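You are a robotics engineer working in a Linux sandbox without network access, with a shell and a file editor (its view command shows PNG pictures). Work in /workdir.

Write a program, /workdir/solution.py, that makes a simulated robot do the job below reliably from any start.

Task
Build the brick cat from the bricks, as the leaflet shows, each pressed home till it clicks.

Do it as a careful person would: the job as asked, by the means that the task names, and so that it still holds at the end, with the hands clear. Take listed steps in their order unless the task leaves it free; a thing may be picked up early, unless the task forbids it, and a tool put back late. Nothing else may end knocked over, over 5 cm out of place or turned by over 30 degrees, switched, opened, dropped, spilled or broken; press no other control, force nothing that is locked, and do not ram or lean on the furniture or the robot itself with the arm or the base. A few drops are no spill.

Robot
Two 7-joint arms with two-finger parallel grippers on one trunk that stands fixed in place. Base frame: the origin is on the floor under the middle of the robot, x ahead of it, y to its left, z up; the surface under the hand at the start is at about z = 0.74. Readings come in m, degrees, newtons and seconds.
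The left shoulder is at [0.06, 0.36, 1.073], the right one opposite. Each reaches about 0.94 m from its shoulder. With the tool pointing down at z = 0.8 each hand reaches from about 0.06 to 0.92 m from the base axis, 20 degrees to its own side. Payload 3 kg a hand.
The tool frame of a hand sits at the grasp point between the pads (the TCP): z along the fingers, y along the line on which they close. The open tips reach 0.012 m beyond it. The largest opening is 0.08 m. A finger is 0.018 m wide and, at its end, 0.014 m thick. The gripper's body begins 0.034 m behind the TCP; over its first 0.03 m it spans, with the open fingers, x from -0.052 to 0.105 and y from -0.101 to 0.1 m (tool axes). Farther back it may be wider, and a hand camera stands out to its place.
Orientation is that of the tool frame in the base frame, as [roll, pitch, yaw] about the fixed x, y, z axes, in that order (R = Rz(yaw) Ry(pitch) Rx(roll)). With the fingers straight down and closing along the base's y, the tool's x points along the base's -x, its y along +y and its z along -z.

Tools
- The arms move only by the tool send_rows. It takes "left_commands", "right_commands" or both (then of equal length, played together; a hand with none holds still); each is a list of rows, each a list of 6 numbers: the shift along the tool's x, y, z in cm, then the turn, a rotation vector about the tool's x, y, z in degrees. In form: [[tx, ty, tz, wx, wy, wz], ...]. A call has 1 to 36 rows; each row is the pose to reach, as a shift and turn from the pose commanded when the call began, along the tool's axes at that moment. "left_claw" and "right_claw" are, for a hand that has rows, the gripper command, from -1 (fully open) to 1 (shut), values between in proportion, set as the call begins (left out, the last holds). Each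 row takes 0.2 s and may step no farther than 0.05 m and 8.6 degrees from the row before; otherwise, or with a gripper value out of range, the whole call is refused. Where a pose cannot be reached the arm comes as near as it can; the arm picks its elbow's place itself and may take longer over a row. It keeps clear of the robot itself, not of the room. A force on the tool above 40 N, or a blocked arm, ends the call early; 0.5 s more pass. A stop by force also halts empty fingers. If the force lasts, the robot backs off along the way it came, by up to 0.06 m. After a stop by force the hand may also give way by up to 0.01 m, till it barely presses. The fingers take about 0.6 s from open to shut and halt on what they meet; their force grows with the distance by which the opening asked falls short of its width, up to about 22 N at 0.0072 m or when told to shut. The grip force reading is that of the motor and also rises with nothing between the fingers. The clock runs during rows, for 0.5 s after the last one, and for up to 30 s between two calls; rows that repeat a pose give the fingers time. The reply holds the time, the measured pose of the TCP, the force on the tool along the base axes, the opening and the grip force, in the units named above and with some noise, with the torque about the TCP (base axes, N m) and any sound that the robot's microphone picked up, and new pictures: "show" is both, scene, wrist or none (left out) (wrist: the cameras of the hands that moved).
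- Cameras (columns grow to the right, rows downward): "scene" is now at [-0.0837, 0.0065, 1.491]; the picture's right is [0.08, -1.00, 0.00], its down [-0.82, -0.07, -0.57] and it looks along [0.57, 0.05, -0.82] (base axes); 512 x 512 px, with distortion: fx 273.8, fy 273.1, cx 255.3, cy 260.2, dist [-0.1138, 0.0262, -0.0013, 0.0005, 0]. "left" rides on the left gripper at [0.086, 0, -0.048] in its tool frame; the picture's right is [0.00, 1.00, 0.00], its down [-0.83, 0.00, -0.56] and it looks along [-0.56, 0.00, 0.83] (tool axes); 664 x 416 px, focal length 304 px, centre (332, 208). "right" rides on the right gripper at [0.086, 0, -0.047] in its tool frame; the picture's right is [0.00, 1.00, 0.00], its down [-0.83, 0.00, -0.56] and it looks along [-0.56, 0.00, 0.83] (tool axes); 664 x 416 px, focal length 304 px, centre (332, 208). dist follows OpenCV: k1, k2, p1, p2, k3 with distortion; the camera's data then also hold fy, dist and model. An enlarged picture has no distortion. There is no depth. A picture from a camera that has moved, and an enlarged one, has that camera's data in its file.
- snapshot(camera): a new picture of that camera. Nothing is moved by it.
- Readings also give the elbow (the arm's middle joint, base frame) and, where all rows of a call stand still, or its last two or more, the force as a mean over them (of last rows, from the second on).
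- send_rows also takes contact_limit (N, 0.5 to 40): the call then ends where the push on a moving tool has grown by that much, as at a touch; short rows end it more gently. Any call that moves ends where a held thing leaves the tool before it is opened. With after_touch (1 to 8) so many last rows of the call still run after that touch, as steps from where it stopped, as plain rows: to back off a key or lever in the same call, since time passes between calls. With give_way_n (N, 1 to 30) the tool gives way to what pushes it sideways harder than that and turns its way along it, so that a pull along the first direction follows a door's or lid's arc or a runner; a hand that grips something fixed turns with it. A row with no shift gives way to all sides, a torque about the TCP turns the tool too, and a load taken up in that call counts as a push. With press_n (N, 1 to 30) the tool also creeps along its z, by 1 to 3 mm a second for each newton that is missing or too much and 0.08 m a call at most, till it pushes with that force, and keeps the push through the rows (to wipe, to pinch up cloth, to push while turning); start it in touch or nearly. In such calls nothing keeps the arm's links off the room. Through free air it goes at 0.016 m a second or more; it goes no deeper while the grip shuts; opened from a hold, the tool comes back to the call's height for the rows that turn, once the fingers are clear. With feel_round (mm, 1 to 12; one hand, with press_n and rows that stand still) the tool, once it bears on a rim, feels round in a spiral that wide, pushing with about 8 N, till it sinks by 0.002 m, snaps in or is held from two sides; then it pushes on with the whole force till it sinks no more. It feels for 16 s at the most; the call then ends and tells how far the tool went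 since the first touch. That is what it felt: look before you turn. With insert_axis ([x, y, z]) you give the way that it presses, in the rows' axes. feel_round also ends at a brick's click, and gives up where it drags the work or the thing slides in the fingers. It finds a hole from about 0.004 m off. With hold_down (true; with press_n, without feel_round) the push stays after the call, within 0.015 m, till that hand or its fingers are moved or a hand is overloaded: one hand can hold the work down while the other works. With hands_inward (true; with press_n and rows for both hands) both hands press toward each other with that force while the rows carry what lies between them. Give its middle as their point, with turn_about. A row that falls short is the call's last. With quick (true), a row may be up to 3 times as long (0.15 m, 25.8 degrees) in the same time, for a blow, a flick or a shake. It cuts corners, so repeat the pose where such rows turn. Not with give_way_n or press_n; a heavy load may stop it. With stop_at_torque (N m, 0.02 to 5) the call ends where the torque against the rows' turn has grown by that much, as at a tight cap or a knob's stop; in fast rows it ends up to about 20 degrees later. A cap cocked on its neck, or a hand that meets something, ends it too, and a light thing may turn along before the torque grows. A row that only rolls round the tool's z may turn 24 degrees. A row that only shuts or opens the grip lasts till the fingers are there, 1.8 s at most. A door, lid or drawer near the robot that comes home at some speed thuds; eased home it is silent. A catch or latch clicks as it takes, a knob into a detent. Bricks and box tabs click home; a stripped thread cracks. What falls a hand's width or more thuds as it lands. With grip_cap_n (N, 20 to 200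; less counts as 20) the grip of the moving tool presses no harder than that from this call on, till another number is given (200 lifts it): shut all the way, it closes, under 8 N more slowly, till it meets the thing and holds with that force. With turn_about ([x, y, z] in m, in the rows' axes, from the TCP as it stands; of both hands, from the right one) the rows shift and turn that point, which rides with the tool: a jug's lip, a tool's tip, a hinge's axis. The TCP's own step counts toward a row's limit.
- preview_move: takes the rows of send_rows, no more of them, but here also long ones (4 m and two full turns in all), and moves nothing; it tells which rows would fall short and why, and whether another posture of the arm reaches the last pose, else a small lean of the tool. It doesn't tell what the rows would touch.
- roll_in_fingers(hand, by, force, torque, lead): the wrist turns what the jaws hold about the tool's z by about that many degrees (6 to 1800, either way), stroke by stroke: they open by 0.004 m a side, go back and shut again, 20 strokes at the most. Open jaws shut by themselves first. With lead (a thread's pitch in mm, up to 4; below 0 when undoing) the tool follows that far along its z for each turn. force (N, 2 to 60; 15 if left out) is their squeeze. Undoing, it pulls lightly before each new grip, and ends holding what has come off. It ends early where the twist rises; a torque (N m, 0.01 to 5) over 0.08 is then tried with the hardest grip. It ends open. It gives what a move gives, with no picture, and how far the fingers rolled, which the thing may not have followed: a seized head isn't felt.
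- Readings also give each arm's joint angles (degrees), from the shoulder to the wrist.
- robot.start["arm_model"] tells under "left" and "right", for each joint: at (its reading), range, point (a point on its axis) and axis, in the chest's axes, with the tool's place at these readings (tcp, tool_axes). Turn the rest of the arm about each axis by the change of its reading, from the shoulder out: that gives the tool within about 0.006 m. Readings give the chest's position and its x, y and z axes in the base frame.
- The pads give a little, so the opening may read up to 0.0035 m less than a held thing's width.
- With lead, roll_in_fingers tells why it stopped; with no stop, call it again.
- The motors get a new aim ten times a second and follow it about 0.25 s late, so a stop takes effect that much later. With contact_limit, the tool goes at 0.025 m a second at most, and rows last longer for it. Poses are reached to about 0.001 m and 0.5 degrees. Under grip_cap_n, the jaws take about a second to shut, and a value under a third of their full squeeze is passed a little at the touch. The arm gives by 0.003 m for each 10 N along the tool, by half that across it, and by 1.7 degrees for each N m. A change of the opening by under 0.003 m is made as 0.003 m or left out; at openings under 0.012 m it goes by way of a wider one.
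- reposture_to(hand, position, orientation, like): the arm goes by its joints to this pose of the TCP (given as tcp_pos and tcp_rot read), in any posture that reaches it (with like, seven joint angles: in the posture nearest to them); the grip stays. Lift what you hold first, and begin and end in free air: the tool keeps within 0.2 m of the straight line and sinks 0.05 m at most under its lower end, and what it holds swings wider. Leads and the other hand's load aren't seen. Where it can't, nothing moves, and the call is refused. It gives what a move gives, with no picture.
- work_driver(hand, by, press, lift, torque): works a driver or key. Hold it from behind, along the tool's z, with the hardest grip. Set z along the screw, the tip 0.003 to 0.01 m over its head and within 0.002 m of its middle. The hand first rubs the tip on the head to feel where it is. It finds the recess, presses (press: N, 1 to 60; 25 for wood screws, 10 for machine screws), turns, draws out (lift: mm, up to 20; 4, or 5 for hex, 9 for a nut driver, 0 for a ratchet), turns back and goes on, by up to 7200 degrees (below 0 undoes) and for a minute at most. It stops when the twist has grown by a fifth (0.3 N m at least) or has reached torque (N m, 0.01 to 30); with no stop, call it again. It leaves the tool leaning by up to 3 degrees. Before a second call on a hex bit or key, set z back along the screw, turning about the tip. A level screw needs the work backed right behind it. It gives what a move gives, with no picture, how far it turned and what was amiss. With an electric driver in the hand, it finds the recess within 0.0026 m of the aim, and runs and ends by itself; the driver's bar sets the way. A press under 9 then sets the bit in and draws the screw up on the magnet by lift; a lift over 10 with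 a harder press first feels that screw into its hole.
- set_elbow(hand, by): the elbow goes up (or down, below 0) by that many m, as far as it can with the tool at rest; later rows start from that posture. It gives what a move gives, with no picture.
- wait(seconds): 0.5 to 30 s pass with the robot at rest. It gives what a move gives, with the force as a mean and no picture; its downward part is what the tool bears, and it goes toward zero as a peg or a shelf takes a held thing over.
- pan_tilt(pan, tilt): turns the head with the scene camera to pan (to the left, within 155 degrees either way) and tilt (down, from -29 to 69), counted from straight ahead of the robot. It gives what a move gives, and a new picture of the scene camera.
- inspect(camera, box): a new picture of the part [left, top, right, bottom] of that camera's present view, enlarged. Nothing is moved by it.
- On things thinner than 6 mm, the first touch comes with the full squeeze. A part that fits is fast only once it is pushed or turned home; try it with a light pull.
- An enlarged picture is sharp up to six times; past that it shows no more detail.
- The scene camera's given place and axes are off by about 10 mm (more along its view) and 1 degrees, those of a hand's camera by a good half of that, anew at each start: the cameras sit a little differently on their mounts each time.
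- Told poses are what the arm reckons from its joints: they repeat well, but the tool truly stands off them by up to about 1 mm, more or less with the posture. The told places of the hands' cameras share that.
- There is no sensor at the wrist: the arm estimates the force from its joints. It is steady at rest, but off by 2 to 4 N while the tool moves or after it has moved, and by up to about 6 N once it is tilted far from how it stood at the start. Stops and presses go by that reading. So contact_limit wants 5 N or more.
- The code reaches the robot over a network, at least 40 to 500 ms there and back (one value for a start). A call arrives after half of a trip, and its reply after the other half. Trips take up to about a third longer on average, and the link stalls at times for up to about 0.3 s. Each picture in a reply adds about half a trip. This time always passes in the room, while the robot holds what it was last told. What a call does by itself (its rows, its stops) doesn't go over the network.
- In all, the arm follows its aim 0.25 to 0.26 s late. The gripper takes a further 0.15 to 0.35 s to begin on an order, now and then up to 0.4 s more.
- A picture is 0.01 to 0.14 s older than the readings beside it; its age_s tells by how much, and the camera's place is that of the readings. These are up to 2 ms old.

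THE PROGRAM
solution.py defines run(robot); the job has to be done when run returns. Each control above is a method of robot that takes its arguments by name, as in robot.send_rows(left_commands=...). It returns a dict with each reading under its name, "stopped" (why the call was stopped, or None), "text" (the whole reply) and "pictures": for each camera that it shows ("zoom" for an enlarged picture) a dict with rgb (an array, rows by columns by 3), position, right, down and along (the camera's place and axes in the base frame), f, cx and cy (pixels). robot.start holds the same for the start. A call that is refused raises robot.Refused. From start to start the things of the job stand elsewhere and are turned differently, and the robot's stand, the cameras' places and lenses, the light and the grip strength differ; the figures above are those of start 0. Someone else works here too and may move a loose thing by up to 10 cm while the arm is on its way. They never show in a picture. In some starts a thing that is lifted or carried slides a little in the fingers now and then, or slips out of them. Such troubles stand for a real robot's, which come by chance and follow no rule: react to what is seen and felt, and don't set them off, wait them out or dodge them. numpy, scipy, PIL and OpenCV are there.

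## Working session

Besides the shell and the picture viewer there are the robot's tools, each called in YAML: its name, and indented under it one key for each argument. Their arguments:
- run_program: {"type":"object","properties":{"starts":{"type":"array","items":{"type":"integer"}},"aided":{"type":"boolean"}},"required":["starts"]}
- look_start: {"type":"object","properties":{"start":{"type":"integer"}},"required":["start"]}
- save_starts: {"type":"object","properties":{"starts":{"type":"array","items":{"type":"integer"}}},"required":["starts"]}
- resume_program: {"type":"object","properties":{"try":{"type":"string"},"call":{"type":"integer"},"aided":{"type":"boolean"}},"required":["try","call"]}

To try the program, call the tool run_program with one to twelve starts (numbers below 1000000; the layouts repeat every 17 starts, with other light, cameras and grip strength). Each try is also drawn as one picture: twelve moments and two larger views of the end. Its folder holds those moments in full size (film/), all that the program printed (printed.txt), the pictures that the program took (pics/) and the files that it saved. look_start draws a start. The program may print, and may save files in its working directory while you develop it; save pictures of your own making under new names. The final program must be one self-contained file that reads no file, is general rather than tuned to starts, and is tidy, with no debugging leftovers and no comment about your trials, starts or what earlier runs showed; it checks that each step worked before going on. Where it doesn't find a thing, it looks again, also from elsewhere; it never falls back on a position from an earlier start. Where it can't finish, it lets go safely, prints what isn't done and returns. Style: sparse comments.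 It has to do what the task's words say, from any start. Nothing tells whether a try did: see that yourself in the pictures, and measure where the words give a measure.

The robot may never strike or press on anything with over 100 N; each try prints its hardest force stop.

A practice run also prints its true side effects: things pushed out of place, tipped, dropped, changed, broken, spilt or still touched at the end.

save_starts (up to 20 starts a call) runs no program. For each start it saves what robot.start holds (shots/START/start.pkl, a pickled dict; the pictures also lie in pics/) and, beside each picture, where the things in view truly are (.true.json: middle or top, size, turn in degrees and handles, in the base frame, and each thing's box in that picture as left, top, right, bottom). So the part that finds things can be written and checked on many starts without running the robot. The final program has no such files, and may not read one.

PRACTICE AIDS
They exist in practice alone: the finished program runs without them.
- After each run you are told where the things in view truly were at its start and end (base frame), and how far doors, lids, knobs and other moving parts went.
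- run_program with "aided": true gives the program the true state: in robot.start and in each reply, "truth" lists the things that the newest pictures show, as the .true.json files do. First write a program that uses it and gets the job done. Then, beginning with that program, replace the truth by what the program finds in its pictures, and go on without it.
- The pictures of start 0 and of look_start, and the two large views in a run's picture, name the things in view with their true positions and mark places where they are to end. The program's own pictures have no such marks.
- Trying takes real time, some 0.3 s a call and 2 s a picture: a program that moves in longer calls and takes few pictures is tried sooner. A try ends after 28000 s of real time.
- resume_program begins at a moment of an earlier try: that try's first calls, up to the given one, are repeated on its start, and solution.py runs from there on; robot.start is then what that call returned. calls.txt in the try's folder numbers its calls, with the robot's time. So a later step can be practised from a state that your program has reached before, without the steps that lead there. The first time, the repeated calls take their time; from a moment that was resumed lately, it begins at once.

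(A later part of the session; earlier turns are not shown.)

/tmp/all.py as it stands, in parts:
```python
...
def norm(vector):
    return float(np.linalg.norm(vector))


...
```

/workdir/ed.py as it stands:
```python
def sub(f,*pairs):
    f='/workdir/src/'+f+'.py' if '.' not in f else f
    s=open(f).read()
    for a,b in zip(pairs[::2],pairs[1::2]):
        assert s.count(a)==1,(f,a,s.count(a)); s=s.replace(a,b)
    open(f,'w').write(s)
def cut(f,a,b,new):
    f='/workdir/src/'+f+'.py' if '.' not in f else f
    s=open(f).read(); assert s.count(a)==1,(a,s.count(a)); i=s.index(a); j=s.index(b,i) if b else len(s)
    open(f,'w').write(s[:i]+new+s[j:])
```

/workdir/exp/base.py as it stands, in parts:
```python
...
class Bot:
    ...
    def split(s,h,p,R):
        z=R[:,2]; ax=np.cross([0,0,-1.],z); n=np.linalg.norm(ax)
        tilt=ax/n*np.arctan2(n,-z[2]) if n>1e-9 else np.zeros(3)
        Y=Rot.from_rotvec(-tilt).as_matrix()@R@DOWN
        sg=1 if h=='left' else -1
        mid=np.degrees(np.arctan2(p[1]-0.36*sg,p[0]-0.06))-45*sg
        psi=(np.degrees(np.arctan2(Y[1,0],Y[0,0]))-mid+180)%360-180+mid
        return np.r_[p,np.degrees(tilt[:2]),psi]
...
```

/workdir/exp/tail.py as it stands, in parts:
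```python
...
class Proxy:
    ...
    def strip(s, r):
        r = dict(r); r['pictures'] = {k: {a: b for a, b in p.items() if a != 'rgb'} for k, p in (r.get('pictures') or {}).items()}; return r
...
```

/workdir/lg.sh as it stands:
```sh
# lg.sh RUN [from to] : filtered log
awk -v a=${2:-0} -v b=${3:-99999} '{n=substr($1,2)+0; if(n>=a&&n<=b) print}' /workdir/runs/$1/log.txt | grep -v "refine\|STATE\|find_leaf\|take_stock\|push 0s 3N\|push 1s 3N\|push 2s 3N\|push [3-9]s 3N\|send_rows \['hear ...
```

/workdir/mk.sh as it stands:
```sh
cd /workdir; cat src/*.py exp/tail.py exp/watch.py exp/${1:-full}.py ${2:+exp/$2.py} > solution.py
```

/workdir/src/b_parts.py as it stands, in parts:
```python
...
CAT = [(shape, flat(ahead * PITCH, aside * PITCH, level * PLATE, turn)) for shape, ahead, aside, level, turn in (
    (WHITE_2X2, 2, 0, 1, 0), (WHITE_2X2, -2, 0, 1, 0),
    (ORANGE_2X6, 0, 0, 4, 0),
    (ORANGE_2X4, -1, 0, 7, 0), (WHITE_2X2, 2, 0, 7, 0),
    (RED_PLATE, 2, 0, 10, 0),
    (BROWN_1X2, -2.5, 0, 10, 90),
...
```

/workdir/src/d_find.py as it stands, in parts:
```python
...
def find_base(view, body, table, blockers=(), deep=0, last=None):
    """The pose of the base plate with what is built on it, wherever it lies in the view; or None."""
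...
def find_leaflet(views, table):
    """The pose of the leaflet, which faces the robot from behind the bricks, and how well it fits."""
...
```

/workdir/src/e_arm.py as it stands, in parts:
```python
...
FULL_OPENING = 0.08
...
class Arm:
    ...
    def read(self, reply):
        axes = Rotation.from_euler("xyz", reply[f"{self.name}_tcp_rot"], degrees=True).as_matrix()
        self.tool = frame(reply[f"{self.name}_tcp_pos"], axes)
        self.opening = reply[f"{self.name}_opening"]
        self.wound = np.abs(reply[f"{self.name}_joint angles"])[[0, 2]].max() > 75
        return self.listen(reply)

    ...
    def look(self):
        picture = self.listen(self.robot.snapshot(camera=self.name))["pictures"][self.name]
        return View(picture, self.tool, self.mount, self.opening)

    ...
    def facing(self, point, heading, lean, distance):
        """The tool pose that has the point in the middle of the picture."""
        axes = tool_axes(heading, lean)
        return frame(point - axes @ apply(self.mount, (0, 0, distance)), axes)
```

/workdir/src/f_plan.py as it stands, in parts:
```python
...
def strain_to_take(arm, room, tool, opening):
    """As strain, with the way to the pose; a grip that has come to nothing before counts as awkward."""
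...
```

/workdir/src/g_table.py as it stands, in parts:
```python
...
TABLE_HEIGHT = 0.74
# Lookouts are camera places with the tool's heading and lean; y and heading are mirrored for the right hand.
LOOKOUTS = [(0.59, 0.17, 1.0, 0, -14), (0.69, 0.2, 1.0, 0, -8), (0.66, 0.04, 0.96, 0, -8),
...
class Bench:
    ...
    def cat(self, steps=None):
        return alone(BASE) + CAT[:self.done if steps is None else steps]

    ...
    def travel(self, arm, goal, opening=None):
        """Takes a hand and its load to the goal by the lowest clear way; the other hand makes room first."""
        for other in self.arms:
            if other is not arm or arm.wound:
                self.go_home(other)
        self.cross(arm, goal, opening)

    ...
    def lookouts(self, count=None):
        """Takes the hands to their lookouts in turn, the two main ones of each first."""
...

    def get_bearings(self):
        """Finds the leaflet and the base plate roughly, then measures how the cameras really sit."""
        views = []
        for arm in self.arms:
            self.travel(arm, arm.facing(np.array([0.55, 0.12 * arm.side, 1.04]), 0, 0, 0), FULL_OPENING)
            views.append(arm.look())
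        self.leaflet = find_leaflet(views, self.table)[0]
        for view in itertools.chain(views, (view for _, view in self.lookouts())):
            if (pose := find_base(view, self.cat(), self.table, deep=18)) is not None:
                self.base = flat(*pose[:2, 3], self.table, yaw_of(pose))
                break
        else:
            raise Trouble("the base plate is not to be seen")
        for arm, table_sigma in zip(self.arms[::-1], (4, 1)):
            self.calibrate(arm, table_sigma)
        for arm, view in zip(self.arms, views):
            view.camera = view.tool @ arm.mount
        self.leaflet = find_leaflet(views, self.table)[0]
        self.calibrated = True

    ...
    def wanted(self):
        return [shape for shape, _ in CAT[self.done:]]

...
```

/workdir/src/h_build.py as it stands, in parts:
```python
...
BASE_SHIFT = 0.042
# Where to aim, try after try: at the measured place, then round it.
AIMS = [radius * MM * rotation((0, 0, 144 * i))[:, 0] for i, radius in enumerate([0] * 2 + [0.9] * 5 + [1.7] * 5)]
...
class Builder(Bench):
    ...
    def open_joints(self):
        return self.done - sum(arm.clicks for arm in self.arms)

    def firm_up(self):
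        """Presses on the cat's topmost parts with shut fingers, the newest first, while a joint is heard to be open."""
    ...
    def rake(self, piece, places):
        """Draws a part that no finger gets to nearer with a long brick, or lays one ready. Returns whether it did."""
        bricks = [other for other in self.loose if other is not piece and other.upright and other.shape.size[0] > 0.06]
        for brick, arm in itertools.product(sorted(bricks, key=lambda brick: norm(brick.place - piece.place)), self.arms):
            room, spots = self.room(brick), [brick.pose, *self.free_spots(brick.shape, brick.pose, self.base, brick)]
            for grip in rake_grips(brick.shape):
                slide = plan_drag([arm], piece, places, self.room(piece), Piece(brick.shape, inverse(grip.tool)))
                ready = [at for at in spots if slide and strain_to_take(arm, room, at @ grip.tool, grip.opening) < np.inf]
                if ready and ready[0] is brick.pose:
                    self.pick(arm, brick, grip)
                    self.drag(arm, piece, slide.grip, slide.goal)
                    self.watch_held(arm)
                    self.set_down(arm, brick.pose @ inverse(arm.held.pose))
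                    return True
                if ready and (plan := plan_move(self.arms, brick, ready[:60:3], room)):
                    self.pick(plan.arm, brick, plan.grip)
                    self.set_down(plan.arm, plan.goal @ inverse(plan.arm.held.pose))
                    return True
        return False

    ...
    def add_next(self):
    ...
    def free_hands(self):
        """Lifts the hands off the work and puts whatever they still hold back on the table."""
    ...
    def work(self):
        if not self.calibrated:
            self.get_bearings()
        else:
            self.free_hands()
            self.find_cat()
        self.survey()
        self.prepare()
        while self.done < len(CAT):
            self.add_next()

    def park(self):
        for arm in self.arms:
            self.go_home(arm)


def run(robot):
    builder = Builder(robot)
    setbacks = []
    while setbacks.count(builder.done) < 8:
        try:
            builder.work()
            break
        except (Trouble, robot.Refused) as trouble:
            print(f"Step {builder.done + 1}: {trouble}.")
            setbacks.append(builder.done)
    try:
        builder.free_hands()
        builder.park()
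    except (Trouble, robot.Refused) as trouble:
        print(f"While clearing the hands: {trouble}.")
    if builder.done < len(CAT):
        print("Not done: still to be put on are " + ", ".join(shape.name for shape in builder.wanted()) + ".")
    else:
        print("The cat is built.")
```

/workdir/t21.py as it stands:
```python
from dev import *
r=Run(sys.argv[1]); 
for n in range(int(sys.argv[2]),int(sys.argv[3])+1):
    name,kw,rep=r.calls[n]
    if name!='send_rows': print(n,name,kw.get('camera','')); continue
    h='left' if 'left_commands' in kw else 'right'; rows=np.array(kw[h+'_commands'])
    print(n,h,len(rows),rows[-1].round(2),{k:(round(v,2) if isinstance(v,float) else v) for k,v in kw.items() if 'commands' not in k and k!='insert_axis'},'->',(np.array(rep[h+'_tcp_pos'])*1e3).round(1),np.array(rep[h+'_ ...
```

resume_program:
  try: "031_start426"
  call: 100

```text
start 426: the program ran to its end; ended at 626 s after 105 calls; force stops 0; side effects: none; picture: runs/033_start426/film.png
truly, at the start (base frame, m): green base plate middle [0.692, -0.029, 0.745], turned -107.0 degrees; white two-by-two brick middle [0.788, -0.029, 0.752], turned 86.0 degrees; white two-by-two brick middle [0.68, 0.076, 0.752], turned 82.0 degrees; orange two-by-six brick middle [0.789, -0.233, 0.752], turned 98.0 degrees; orange two-by-four brick middle [0.787, -0.121, 0.752], turned 105.0 degrees; white two-by-two brick middle [0.762, 0.21, 0.752], turned 54.0 degrees; red two-by-two building plate middle [0.785, 0.271, 0.745], turned 93.0 degrees; brown one-by-two brick middle [0.732, -0.168, 0.752], turned 110.0 degrees; orange two-by-three brick middle [0.883, 0.296, 0.752], turned 117.0 degrees; white one-by-two brick middle [0.629, 0.328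, 0.752], turned 93.0 degrees; orange two-by-four brick middle [0.712, 0.302, 0.752], turned -59.0 degrees; pink one-by-two building tile middle [0.565, -0.08, 0.743], turned -99.0 degrees; brown one-by-two sloped brick middle [0.592, 0.049, 0.752], turned 53.0 degrees; brown one-by-two sloped brick middle [0.708, 0.222, 0.752], turned 71.0 degrees
truly, at the end (base frame, m): green base plate middle [0.692, -0.029, 0.745], turned -107.0 degrees; white two-by-two brick middle [0.661, -0.16, 0.752], turned 116.0 degrees; white two-by-two brick middle [0.68, 0.076, 0.752], turned 82.0 degrees; orange two-by-six brick middle [0.781, -0.26, 0.752], turned 98.0 degrees; orange two-by-four brick middle [0.787, -0.121, 0.752], turned 105.0 degrees; brown one-by-two brick middle [0.732, -0.168, 0.752], turned 110.0 degrees; orange two-by-three brick middle [0.78, 0.139, 0.752], turned 134.0 degrees; white one-by-two brick middle [0.629, 0.328, 0.752], turned 93.0 degrees; orange two-by-four brick middle [0.729, 0.302, 0.752], turned -98.0 degrees; pink one-by-two building tile middle [0.565, -0.08, 0.743], turned -99.0 degrees; brown one-by-two sloped brick middle [0.6, 0.119, 0.752], turned 53.0 degrees; leaflet middle [0.967, 0.018, 0.873], turned -99.0 degrees
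Step 1: the orange 2x4 brick slipped out of the fingers.
[104] plan_drag 0s None
[104] shift_cat 0s False (693.2,-29.4,740.4|-106.9)
[104] plan_drag 0s left cost 1.7 at [0.92 0.36 0.79 -0. -33. -180. ] to (926.3,324.1,740.4|117.5)
[111] pick 28s left orange 2x4 brick (713.2,301.2,740.4|121.3) grip [0. 0. 15.] [0. -0. -58.75] op 0.0311 held [0.08 0. 15.33]
[117] set_down 15s (720.0,299.9,755.7|91.3)
[117] plan_drag 0s None
[117] shift_cat 0s False (693.2,-29.4,740.4|-106.9)
[117] plan_drag 0s left cost 1.7 at [0.92 0.36 0.79 -0. -33. -180. ] to (926.3,324.1,740.4|117.5)
[124] pick 29s left orange 2x4 brick (720.6,300.8,740.4|91.7) grip [21.75 0. 17.88] [-43.98 -1.33 91.73] op 0.0311 held [3.85 0. 28.03]
[130] drag 32s done
[134] set_down TROUBLE the orange 2x4 brick slipped out of the fingers
[134] prepare TROUBLE the orange 2x4 brick slipped out of the fingers
[162] find_fallen 19s orange 2x4 brick near [0.73 0.31 0.75] views 5 [729.53 301.72 752.07] up [0. -0. 1.] 0.79
[186] pick 32s left orange 2x3 brick (925.8,323.9,740.4|117.3) grip [0. 0. 23.12] [-3.05 -28.63 -199. ] op 0.0548 held [-9.85 0. 21.03]
[192] set_down 20s (779.0,140.0,763.6|-2.5)
[199] pick 28s left brown sloped brick (592.6,48.9,740.4|53.0) grip [-5. 0. 15.] [0. -0. 53.01] op 0.0152 held [-4.43 -0. 15.73]
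[205] set_down 15s (597.4,116.4,756.1|-125.8)
```

```bash
cd /workdir && W=200 sh lg.sh 033_start426 124 135; python t21.py 033_start426 122 136; cat /tmp/far0.txt /tmp/far1.txt; ls runs/033_start426/pics | head -40 | tr '\n' ' '
```

```text
[124] pick 29s left orange 2x4 brick (720.6,300.8,740.4|91.7) grip [21.75 0. 17.88] [-43.98 -1.33 91.73] op 0.0311 held [3.85 0. 28.03]
[128] send_rows ["stopped in row 12 (left hand): the force on the tool changed by as much as was asked; the commanded pose now lies on the row's line, as far along as the tool got"]
[130] drag 32s done
[132] watch_held 3s [4.14 0.05 28.01] [-0.09 10.79] yaw 0.00
[134] send_rows ['stopped in row 6 (left hand): the held thing left the tool; the commanded pose is now the measured one']
[134] set_down TROUBLE the orange 2x4 brick slipped out of the fingers
[134] prepare TROUBLE the orange 2x4 brick slipped out of the fingers
[134] work TROUBLE the orange 2x4 brick slipped out of the fingers
122 left 8 [-0.06  0.01  3.15 -0.2   0.1  -0.31] {'contact_limit': 8} -> [720.7 323.  757.9] [179.8 -43.9 -87.7] F [ 0.5  1.7 -2. ] op 0.0411   
123 left 3 [0. 0. 0. 0. 0. 0.] {'left_claw': 1.0} -> [720.6 323.  757.9] [179.8 -43.9 -87.7] F [ 0.4  1.8 -2.1] op 0.0311   
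124 left 4 [ 1.39  0.01 -1.44 -0.    0.   -0.  ] {} -> [720.2 322.9 778. ] [179.8 -43.9 -87.7] F [-1.1  1.9 -0.4] op 0.0311   
125 left 33 [   1.09  -16.87   -4.36   51.75    9.36 -108.62] {} -> [887.7 350.6 816.7] [156.5 -17.7  42.6] F [1.3 0.3 0.2] op 0.0311   
126 left 6 [ 2.35  1.05  1.3   4.19  6.39 40.6 ] {} -> [915.9 356.6 816.3] [179.6 -33.3   0.2] F [ 0.7 -1.4 -1.3] op 0.0311   
127 left 5 [-1.08  0.    1.66  0.29 -0.3   0.17] {'contact_limit': 8} -> [916.3 356.2 797.3] [-179.9  -32.8   -0.1] F [ 0.4  0.  -0.4] op 0.0311   
128 left 13 [-0.67 -0.02  0.97 -0.05  0.2  -0.08] {'contact_limit': 5} -> [917.2 356.5 791.2] [179.9 -33.3   0. ] F [-0.6 -1.9  0.5] op 0.0311 stopped in row 12 (left hand): the force on the tool changed  
129 left 13 [-3.28  3.22 -1.97  0.   -0.    0.  ] {'contact_limit': 15} -> [878.1 325.4 791. ] [179.9 -33.5   0. ] F [-0.9  0.8  4.3] op 0.0311   
130 left 4 [ 0.44  0.   -3.67 -0.   -0.    0.  ] {} -> [861.1 324.8 823. ] [179.9 -33.1   0.1] F [-0.2  0.2 -0.4] op 0.0311   
131 snapshot left
132 inspect left
133 left 33 [-10.81   0.14  -7.05 -50.42  18.59  92.98] {} -> [732.8 323.8 822.9] [-158.9  -34.7 -118.6] F [-1.3  1.8 -0.3] op 0.0311   
134 left 6 [ -1.17   2.05   2.28  -1.53   4.5  -24.63] {} -> [719.5 322.6 792.3] [179.7 -44.3 -87.9] F [-0.4 -0.2 -2. ] op 0.0 stopped in row 6 (left hand): the held thing left the tool;   
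135 left 4 [ 2.44  0.01 -2.5   0.    0.   -0.  ] {} -> [719.2 322.4 827.4] [179.7 -44.2 -87.9] F [-1.9  1.1 -0.3] op 0.0   
136 left 17 [ 18.73   6.69   2.74 -44.97 -23.55  81.14] {'left_claw': -1.0} -> [657.4 167.6 938.6] [-180.   -13.9  179.9] F [-0.7 -1.4 -1.6] op 0.0799   
0 red 2x2 plate r 0.623 (675.5,261.9,740.0|67.4) S ok 4s
1 orange 2x3 brick r 0.911 (966.8,274.2,740.0|104.2) CCsCsDRCsCsDRCDCC ok 121s
2 orange 2x3 brick r 0.935 (993.7,303.0,740.0|55.9) CsCsDRCDCCC ok 93s
3 orange 2x3 brick r 0.901 (941.4,173.0,740.0|116.0) sCsDRCsDDCC ok 69s
4 orange 2x4 brick r 0.532 (561.5,183.9,740.0|-84.9) CCCCCS ok 51s
5 orange 2x3 brick r 0.895 (947.5,240.4,740.0|85.8) DC ok 39s
6 white 2x2 brick r 0.642 (670.7,-162.6,740.0|100.7) C ok 6s
7 orange 2x3 brick r 0.908 (956.3,214.7,740.0|118.2) DCS ok 38s
8 orange 2x6 brick r 0.902 (902.0,-35.7,740.0|79.4) CDCCCS ok 52s
9 orange 2x3 brick r 0.901 (959.2,297.5,740.0|110.7) CDsDC ok 46s
10 orange 2x3 brick r 0.893 (952.5,360.0,740.0|81.6) CDCCC ok 50s
11 orange 2x6 brick r 0.901 (914.9,-75.5,740.0|82.3) CDCC ok 27s
34 red 2x2 plate r 0.672 (731.8,332.8,740.0|91.1) s FAIL the red 2x2 plate cannot be reached 55s
35 orange 2x3 brick r 0.891 (946.2,272.3,740.0|110.0) CCsDCC ok 55s
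36 orange 2x3 brick r 0.940 (998.3,310.3,740.0|78.1) CsCsDRCDCCC ok 82s
37 orange 2x3 brick r 0.907 (964.1,287.6,740.0|109.2) DCC ok 49s
38 brown sloped brick r 0.758 (742.1,28.9,740.0|100.3) CCCCCS ok 52s
39 orange 2x3 brick r 0.893 (946.0,247.2,740.0|106.2) DC ok 30s
40 orange 2x3 brick r 0.801 (851.4,238.1,740.0|74.1) CC ok 20s
41 orange 2x3 brick r 0.908 (963.7,274.1,740.0|105.5) sCsDRCCS ok 54s
42 orange 2x6 brick r 0.891 (924.2,-141.6,740.0|63.5) CDCCCS ok 50s
43 orange 2x3 brick r 0.890 (948.3,304.4,740.0|112.3) CDC ok 36s
44 orange 2x3 brick r 0.902 (961.0,330.2,740.0|86.1) CDCCC ok 53s
45 orange 2x6 brick r 0.891 (901.1,-65.2,740.0|99.7) CDCC ok 32s
131_left.json 131_left.png 132_right.json 132_right.png 134_left.json 134_left.png 137_left.json 137_left.png 139_left.json 139_left.png 152_left.json 152_left.png 154_left.json 154_left.png 165_left.json 165_left.png 166_zoom.json 166_zoom.png 172_left.json 172_left.png 174_left.json 174_left.png 176_left.json 176_left.png 178_left.json 178_left.png 181_left.json 181_left.png 183_left.json 183_left.png 185_left.json 185_left.png 186_zoom.json 186_zoom.png 188_left.json 188_left.png 189_zoom.json 189_zoom.png 191_left.json 191_left.png 
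```

```bash
cd /workdir; python - <<'EOF'
import glob,pickle,re
for d in sorted(glob.glob('runs/02[3579]_*')+glob.glob('runs/031_*')):
    L=pickle.load(open(d+'/log.pkl','rb')); c=L['calls']
    h=[str(v[2].get('heard','')) for v in c.values()]
    st=L['states'][max(L['states'])]
    txt=open(d+'/log.txt').read()
    print(d[5:],'done',st['done'],'clicks',sum(s.count('click') for s in h),'pops',sum(s.count('pop') for s in h),'firm',txt.count('firm_up'),'rock',txt.count(' rock '),'caught',len(re.findall(r'caught \d+s True',txt)),'miss',len(re.findall(r'caught \d+s False',txt)),'feel',txt.count(' feel '),'is_on F',len(re.findall(r'is_on \d+s False',txt)))
EOF
```

```text
023_start204 done 13 clicks 13 pops 0 firm 0 rock 0 caught 0 miss 0 feel 11 is_on F 0
023_start207 done 7 clicks 7 pops 0 firm 0 rock 0 caught 0 miss 0 feel 12 is_on F 0
023_start208 done 13 clicks 13 pops 0 firm 0 rock 0 caught 0 miss 0 feel 6 is_on F 0
023_start209 done 13 clicks 13 pops 0 firm 0 rock 3 caught 0 miss 0 feel 10 is_on F 0
023_start210 done 13 clicks 13 pops 0 firm 0 rock 0 caught 0 miss 0 feel 11 is_on F 0
023_start211 done 13 clicks 13 pops 0 firm 0 rock 0 caught 0 miss 0 feel 12 is_on F 0
023_start213 done 13 clicks 13 pops 0 firm 0 rock 0 caught 0 miss 0 feel 17 is_on F 0
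023_start214 done 13 clicks 13 pops 0 firm 0 rock 0 caught 0 miss 0 feel 12 is_on F 0
023_start215 done 13 clicks 13 pops 0 firm 0 rock 0 caught 0 miss 0 feel 13 is_on F 0
023_start217 done 6 clicks 6 pops 0 firm 0 rock 0 caught 0 miss 0 feel 6 is_on F 0
023_start218 done 13 clicks 13 pops 0 firm 0 rock 0 caught 0 miss 0 feel 30 is_on F 0
023_start219 done 13 clicks 13 pops 0 firm 0 rock 0 caught 0 miss 0 feel 17 is_on F 0
025_start306 done 12 clicks 12 pops 0 firm 0 rock 0 caught 0 miss 0 feel 3 is_on F 0
025_start307 done 13 clicks 13 pops 0 firm 0 rock 0 caught 0 miss 1 feel 7 is_on F 0
025_start308 done 9 clicks 9 pops 0 firm 0 rock 1 caught 0 miss 0 feel 3 is_on F 0
025_start309 done 13 clicks 13 pops 0 firm 0 rock 0 caught 0 miss 2 feel 11 is_on F 0
025_start310 done 13 clicks 13 pops 0 firm 0 rock 0 caught 0 miss 0 feel 2 is_on F 0
025_start311 done 13 clicks 13 pops 0 firm 0 rock 0 caught 0 miss 0 feel 4 is_on F 0
025_start312 done 2 clicks 3 pops 0 firm 0 rock 0 caught 0 miss 0 feel 0 is_on F 0
025_start313 done 13 clicks 13 pops 0 firm 0 rock 1 caught 0 miss 1 feel 14 is_on F 0
025_start314 done 13 clicks 13 pops 0 firm 0 rock 1 caught 0 miss 0 feel 8 is_on F 0
025_start315 done 0 clicks 0 pops 0 firm 0 rock 0 caught 0 miss 0 feel 0 is_on F 0
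025_start316 done 13 clicks 13 pops 0 firm 0 rock 0 caught 0 miss 0 feel 2 is_on F 0
025_start317 done 13 clicks 13 pops 0 firm 0 rock 0 caught 0 miss 0 feel 10 is_on F 0
027_start401 done 6 clicks 6 pops 0 firm 0 rock 0 caught 0 miss 1 feel 4 is_on F 0
027_start402 done 13 clicks 13 pops 0 firm 0 rock 0 caught 0 miss 2 feel 10 is_on F 0
027_start403 done 13 clicks 14 pops 1 firm 1 rock 1 caught 0 miss 0 feel 7 is_on F 0
027_start404 done 13 clicks 13 pops 0 firm 0 rock 2 caught 0 miss 0 feel 8 is_on F 0
027_start405 done 13 clicks 13 pops 0 firm 0 rock 0 caught 0 miss 0 feel 10 is_on F 0
027_start406 done 13 clicks 13 pops 0 firm 0 rock 0 caught 0 miss 0 feel 5 is_on F 0
027_start407 done 13 clicks 13 pops 0 firm 0 rock 0 caught 0 miss 0 feel 5 is_on F 0
027_start408 done 2 clicks 2 pops 0 firm 0 rock 0 caught 0 miss 1 feel 3 is_on F 0
027_start409 done 13 clicks 13 pops 0 firm 0 rock 0 caught 0 miss 1 feel 9 is_on F 0
027_start410 done 13 clicks 13 pops 0 firm 0 rock 0 caught 0 miss 0 feel 3 is_on F 0
027_start411 done 13 clicks 14 pops 1 firm 1 rock 0 caught 0 miss 2 feel 13 is_on F 0
027_start412 done 13 clicks 13 pops 0 firm 0 rock 1 caught 0 miss 0 feel 7 is_on F 0
029_start413 done 13 clicks 13 pops 0 firm 0 rock 0 caught 0 miss 0 feel 10 is_on F 0
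029_start414 done 13 clicks 13 pops 0 firm 0 rock 0 caught 0 miss 0 feel 7 is_on F 0
029_start415 done 13 clicks 13 pops 0 firm 0 rock 1 caught 0 miss 0 feel 3 is_on F 0
029_start416 done 13 clicks 13 pops 0 firm 0 rock 0 caught 0 miss 0 feel 10 is_on F 0
029_start417 done 13 clicks 13 pops 0 firm 0 rock 0 caught 0 miss 1 feel 14 is_on F 0
029_start418 done 13 clicks 13 pops 0 firm 0 rock 1 caught 0 miss 0 feel 5 is_on F 0
029_start419 done 13 clicks 13 pops 0 firm 0 rock 0 caught 0 miss 1 feel 4 is_on F 0
029_start420 done 13 clicks 13 pops 0 firm 0 rock 0 caught 0 miss 0 feel 7 is_on F 0
029_start421 done 5 clicks 5 pops 0 firm 0 rock 0 caught 0 miss 0 feel 5 is_on F 0
029_start422 done 13 clicks 13 pops 0 firm 0 rock 0 caught 0 miss 0 feel 9 is_on F 0
029_start423 done 13 clicks 13 pops 0 firm 0 rock 0 caught 0 miss 0 feel 2 is_on F 0
029_start424 done 13 clicks 13 pops 0 firm 0 rock 0 caught 0 miss 1 feel 8 is_on F 0
031_start425 done 13 clicks 13 pops 0 firm 0 rock 1 caught 0 miss 1 feel 4 is_on F 0
031_start426 done 0 clicks 0 pops 0 firm 0 rock 0 caught 0 miss 0 feel 0 is_on F 0
031_start427 done 13 clicks 13 pops 0 firm 0 rock 1 caught 0 miss 0 feel 4 is_on F 0
031_start428 done 13 clicks 13 pops 0 firm 0 rock 0 caught 0 miss 0 feel 10 is_on F 0
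031_start429 done 13 clicks 13 pops 0 firm 0 rock 1 caught 1 miss 0 feel 10 is_on F 0
031_start430 done 13 clicks 13 pops 0 firm 0 rock 1 caught 0 miss 0 feel 7 is_on F 0
031_start431 done 13 clicks 13 pops 0 firm 0 rock 1 caught 0 miss 0 feel 6 is_on F 0
031_start432 done 12 clicks 13 pops 1 firm 1 rock 1 caught 0 miss 0 feel 8 is_on F 0
031_start433 done 13 clicks 13 pops 0 firm 0 rock 1 caught 0 miss 0 feel 8 is_on F 0
031_start434 done 13 clicks 13 pops 0 firm 0 rock 1 caught 0 miss 2 feel 10 is_on F 0
031_start435 done 13 clicks 13 pops 0 firm 0 rock 1 caught 0 miss 0 feel 3 is_on F 0
031_start436 done 13 clicks 13 pops 0 firm 0 rock 0 caught 0 miss 0 feel 10 is_on F 0
```

```bash
cd /workdir && python - <<'EOF'
import glob,re,collections
D=collections.defaultdict(list)
for d in sorted(glob.glob('runs/02[3579]_*')+glob.glob('runs/031_*')):
    s=int(d.split('start')[1]); L=[l.split('s ',1)[1].strip() for l in open(d+'/log.txt') if 'find_leaflet' in l]
    D[s%17].append(L[0].split()[-1]+'>'+L[-1])
for k in sorted(D): print(k,' '.join(D[k]))
EOF
cat /tmp/far0.txt /tmp/far1.txt | grep -v " ok "
```

```text
0 0.19>(1047.4,17.3,740.7|-81.5) 0.22 0.20>(1046.3,18.1,740.5|-81.0) 0.22 0.18>(1047.4,18.3,741.1|-81.5) 0.21 0.19>(1046.4,16.3,740.6|-81.5) 0.23
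1 0.21>(973.6,18.6,740.5|-98.0) 0.25 0.23>(973.4,16.7,740.7|-98.5) 0.26 0.25>(973.4,17.7,740.4|-98.5) 0.26
2 0.15>(1105.3,40.1,740.2|-81.0) 0.19 0.17>(1103.3,41.1,740.0|-81.0) 0.19 0.16>(1103.3,39.1,740.6|-81.0) 0.22
3 0.17>(982.8,-79.5,740.5|-76.5) 0.21 0.19>(982.6,-73.7,741.6|-76.0) 0.21 0.19>(983.8,-78.5,740.8|-76.5) 0.24 0.19>(984.8,-78.5,740.8|-76.5) 0.25
4 0.18>(1062.5,104.6,739.8|-71.5) 0.22 0.18>(1063.5,106.6,740.3|-71.5) 0.23 0.19>(1063.5,106.6,740.2|-71.5) 0.23 0.18>(1064.2,107.4,740.0|-71.0) 0.21
5 0.20>(1019.2,-45.1,740.8|-77.5) 0.24 0.23>(1017.2,-45.1,740.5|-77.5) 0.24 0.22>(1020.2,-45.1,741.2|-77.5) 0.23 0.21>(1019.2,-45.1,739.7|-77.5) 0.25
6 0.14>(1054.8,115.2,739.9|-108.0) 0.22 0.16>(1053.8,111.2,739.5|-108.0) 0.18 0.19>(1054.8,115.2,739.8|-108.0) 0.19 0.15>(1054.8,115.2,740.8|-108.0) 0.17
7 0.24>(998.8,-61.2,741.5|-72.0) 0.21 0.22>(996.0,-62.0,741.0|-72.5) 0.21 0.18>(998.0,-64.0,739.7|-72.5) 0.22 0.16>(998.0,-63.0,739.9|-72.5) 0.24
8 0.20>(1040.2,132.6,740.4|-85.5) 0.19 0.18>(1039.2,134.6,739.9|-85.5) 0.23 0.19>(1039.2,133.6,739.7|-85.5) 0.25
9 0.22>(1030.2,49.6,740.1|-85.5) 0.24 0.21>(1029.3,46.7,740.3|-86.0) 0.25 0.20>(1029.3,47.7,740.4|-86.0) 0.24 0.20>(1030.3,46.7,740.0|-86.0) 0.24
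10 0.19>(1084.7,-113.4,740.8|-101.0) 0.21 0.16>(1084.7,-114.4,740.2|-101.0) 0.21 0.17>(1083.7,-115.4,739.9|-101.0) 0.21 0.15>(1085.6,-114.2,740.8|-101.5) 0.19 0.18>(1084.7,-116.4,741.2|-101.0) 0.23
11 0.18>(1095.4,-118.2,740.1|-92.5) 0.21 0.14>(1093.4,-119.2,740.8|-92.5) 0.19 0.19>(1094.4,-120.2,740.5|-92.5) 0.21 0.18>(1093.4,-122.2,740.3|-92.5) 0.20 0.20>(1094.4,-121.2,741.2|-92.5) 0.23
12 0.21>(961.7,-7.6,741.3|-79.0) 0.23 0.16>(962.9,-9.4,740.9|-79.5) 0.23
13 0.25>(937.2,-73.4,741.0|-85.5) 0.23 0.19>(939.1,-71.6,740.6|-85.0) 0.24 0.26>(938.1,-70.6,741.0|-85.0) 0.27
14 0.25>(1026.7,2.4,742.1|-97.5) 0.25 0.26>(1027.7,4.4,740.8|-97.5) 0.22 0.19>(1026.8,4.2,739.6|-97.0) 0.25
15 0.20>(1014.8,-40.6,740.4|-106.0) 0.22 0.19>(1013.8,-41.6,740.7|-106.0) 0.23 0.14>(1013.0,-40.8,740.5|-105.5) 0.24
16 0.13>(1054.5,-14.4,741.1|-106.5) 0.19 0.17>(1054.5,-12.4,740.6|-106.5) 0.20
34 red 2x2 plate r 0.672 (731.8,332.8,740.0|91.1) s FAIL the red 2x2 plate cannot be reached 55s
```

```bash
cd /workdir && cat > /tmp/e.py <<'EOF'
from ed import *
cut('g_table', '    def get_bearings(self):', '            if (pose := find_base(view, self.cat(), self.table, deep=18)) is not None:', '''    def overview(self):
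        """Finds the leaflet with both cameras, from elsewhere too if it does not show well. Returns their views."""
        seen = []
        for x, y, z in OVERVIEWS:
            for arm in self.arms:
                self.travel(arm, arm.facing(np.array([x, y * arm.side, z]), 0, 0, 0), FULL_OPENING)
                seen.append((arm, arm.look()))
            self.leaflet, score = find_leaflet([view for _, view in seen], self.table)
            if score > 0.1:
                break
        return seen

    def get_bearings(self):
        """Finds the leaflet and the base plate roughly, then measures how the cameras really sit."""
        seen = self.overview()
        for _, view in itertools.chain(seen, self.lookouts()):
''')
sub('g_table', '''        for arm, view in zip(self.arms, views):
            view.camera = view.tool @ arm.mount
        self.leaflet = find_leaflet(views, self.table)[0]
''', '''        for arm, view in seen:
            view.camera = view.tool @ arm.mount
        self.leaflet, _ = find_leaflet([view for _, view in seen], self.table)
''', '''# Lookouts are camera places''', '''OVERVIEWS = [(0.55, 0.12, 1.04), (0.55, 0.24, 1.08), (0.5, 0.14, 1.0)]
# Lookouts are camera places''')
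sub('h_build', '# Where to aim, try after try: at the measured place, then round it.', '# Where to aim in turn: at the measured place, then round it.',
'''            self.add_next()

    def park(self):
''', '''            self.add_next()
        if self.open_joints() > 0:
            self.firm_up()

    def withdraw(self):
        self.free_hands()
''',
'''        for brick, arm in itertools.product(sorted(bricks, key=lambda brick: norm(brick.place - piece.place)), self.arms):
''', '''        bricks.sort(key=lambda brick: norm(brick.place - piece.place))
        for brick, arm in itertools.product(bricks, self.arms):
''',
'''                ready = [at for at in spots if slide and strain_to_take(arm, room, at @ grip.tool, grip.opening) < np.inf]
''', '''                ready = slide and [spot for spot in spots
                                   if strain_to_take(arm, room, spot @ grip.tool, grip.opening) < np.inf]
''')
cut('h_build', 'def run(robot):', None, '''def run(robot):
    builder = Builder(robot)

    def works(action):
        try:
            action()
        except (Trouble, robot.Refused, ValueError) as trouble:
            print(f"With {builder.done} of {len(CAT)} parts on: {trouble}.")
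            return False
        return True

    setbacks = []
    while setbacks.count(builder.done) < 8 and not works(builder.work):
        setbacks.append(builder.done)
    if not any(works(builder.withdraw) for _ in range(3)):
        print("Not done: the hands could not be cleared.")
    if builder.done < len(CAT):
        print("Not done: still to be put on are " + ", ".join(shape.name for shape in builder.wanted()) + ".")
    elif builder.open_joints() > 0:
        print("Not done: all parts are on, but not all were heard to click.")
    else:
        print("The cat is built.")
''')
EOF
PYTHONPATH=. python /tmp/e.py; awk 'length > 120 {print FILENAME": "FNR": "length}' src/*.py; sh mk.sh; (OMP_NUM_THREADS=1 python fake.py 7 seed=3 2>&1 | tail -5); cat /tmp/far0.txt /tmp/far1.txt | tail -8
```

```text
The cat is built.
== 7: built 13 calls 335 pics 98 sim 457s real 141s base moved 38 []
42 orange 2x6 brick r 0.891 (924.2,-141.6,740.0|63.5) CDCCCS ok 50s
43 orange 2x3 brick r 0.890 (948.3,304.4,740.0|112.3) CDC ok 36s
44 orange 2x3 brick r 0.902 (961.0,330.2,740.0|86.1) CDCCC ok 53s
45 orange 2x6 brick r 0.891 (901.1,-65.2,740.0|99.7) CDCC ok 32s
46 orange 2x3 brick r 0.921 (976.2,265.4,740.0|97.6) CCsCsDRCsCsDRCCS ok 99s
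47 orange 2x3 brick r 0.915 (970.3,265.4,740.0|69.9) CsCsDRCCC ok 49s
48 orange 2x3 brick r 0.900 (955.8,276.8,740.0|58.9) CDCCCS ok 56s
49 orange 2x3 brick r 0.920 (979.0,307.7,740.0|72.6) CsDRCCCCS ok 59s
```

```bash
cd /workdir && cp -r src /tmp/src_1215 && cat src/*.py > solution.py && python -c "import ast;ast.parse(open('/workdir/solution.py').read())" && wc solution.py
```

```text
 1948 12166 99177 solution.py
```

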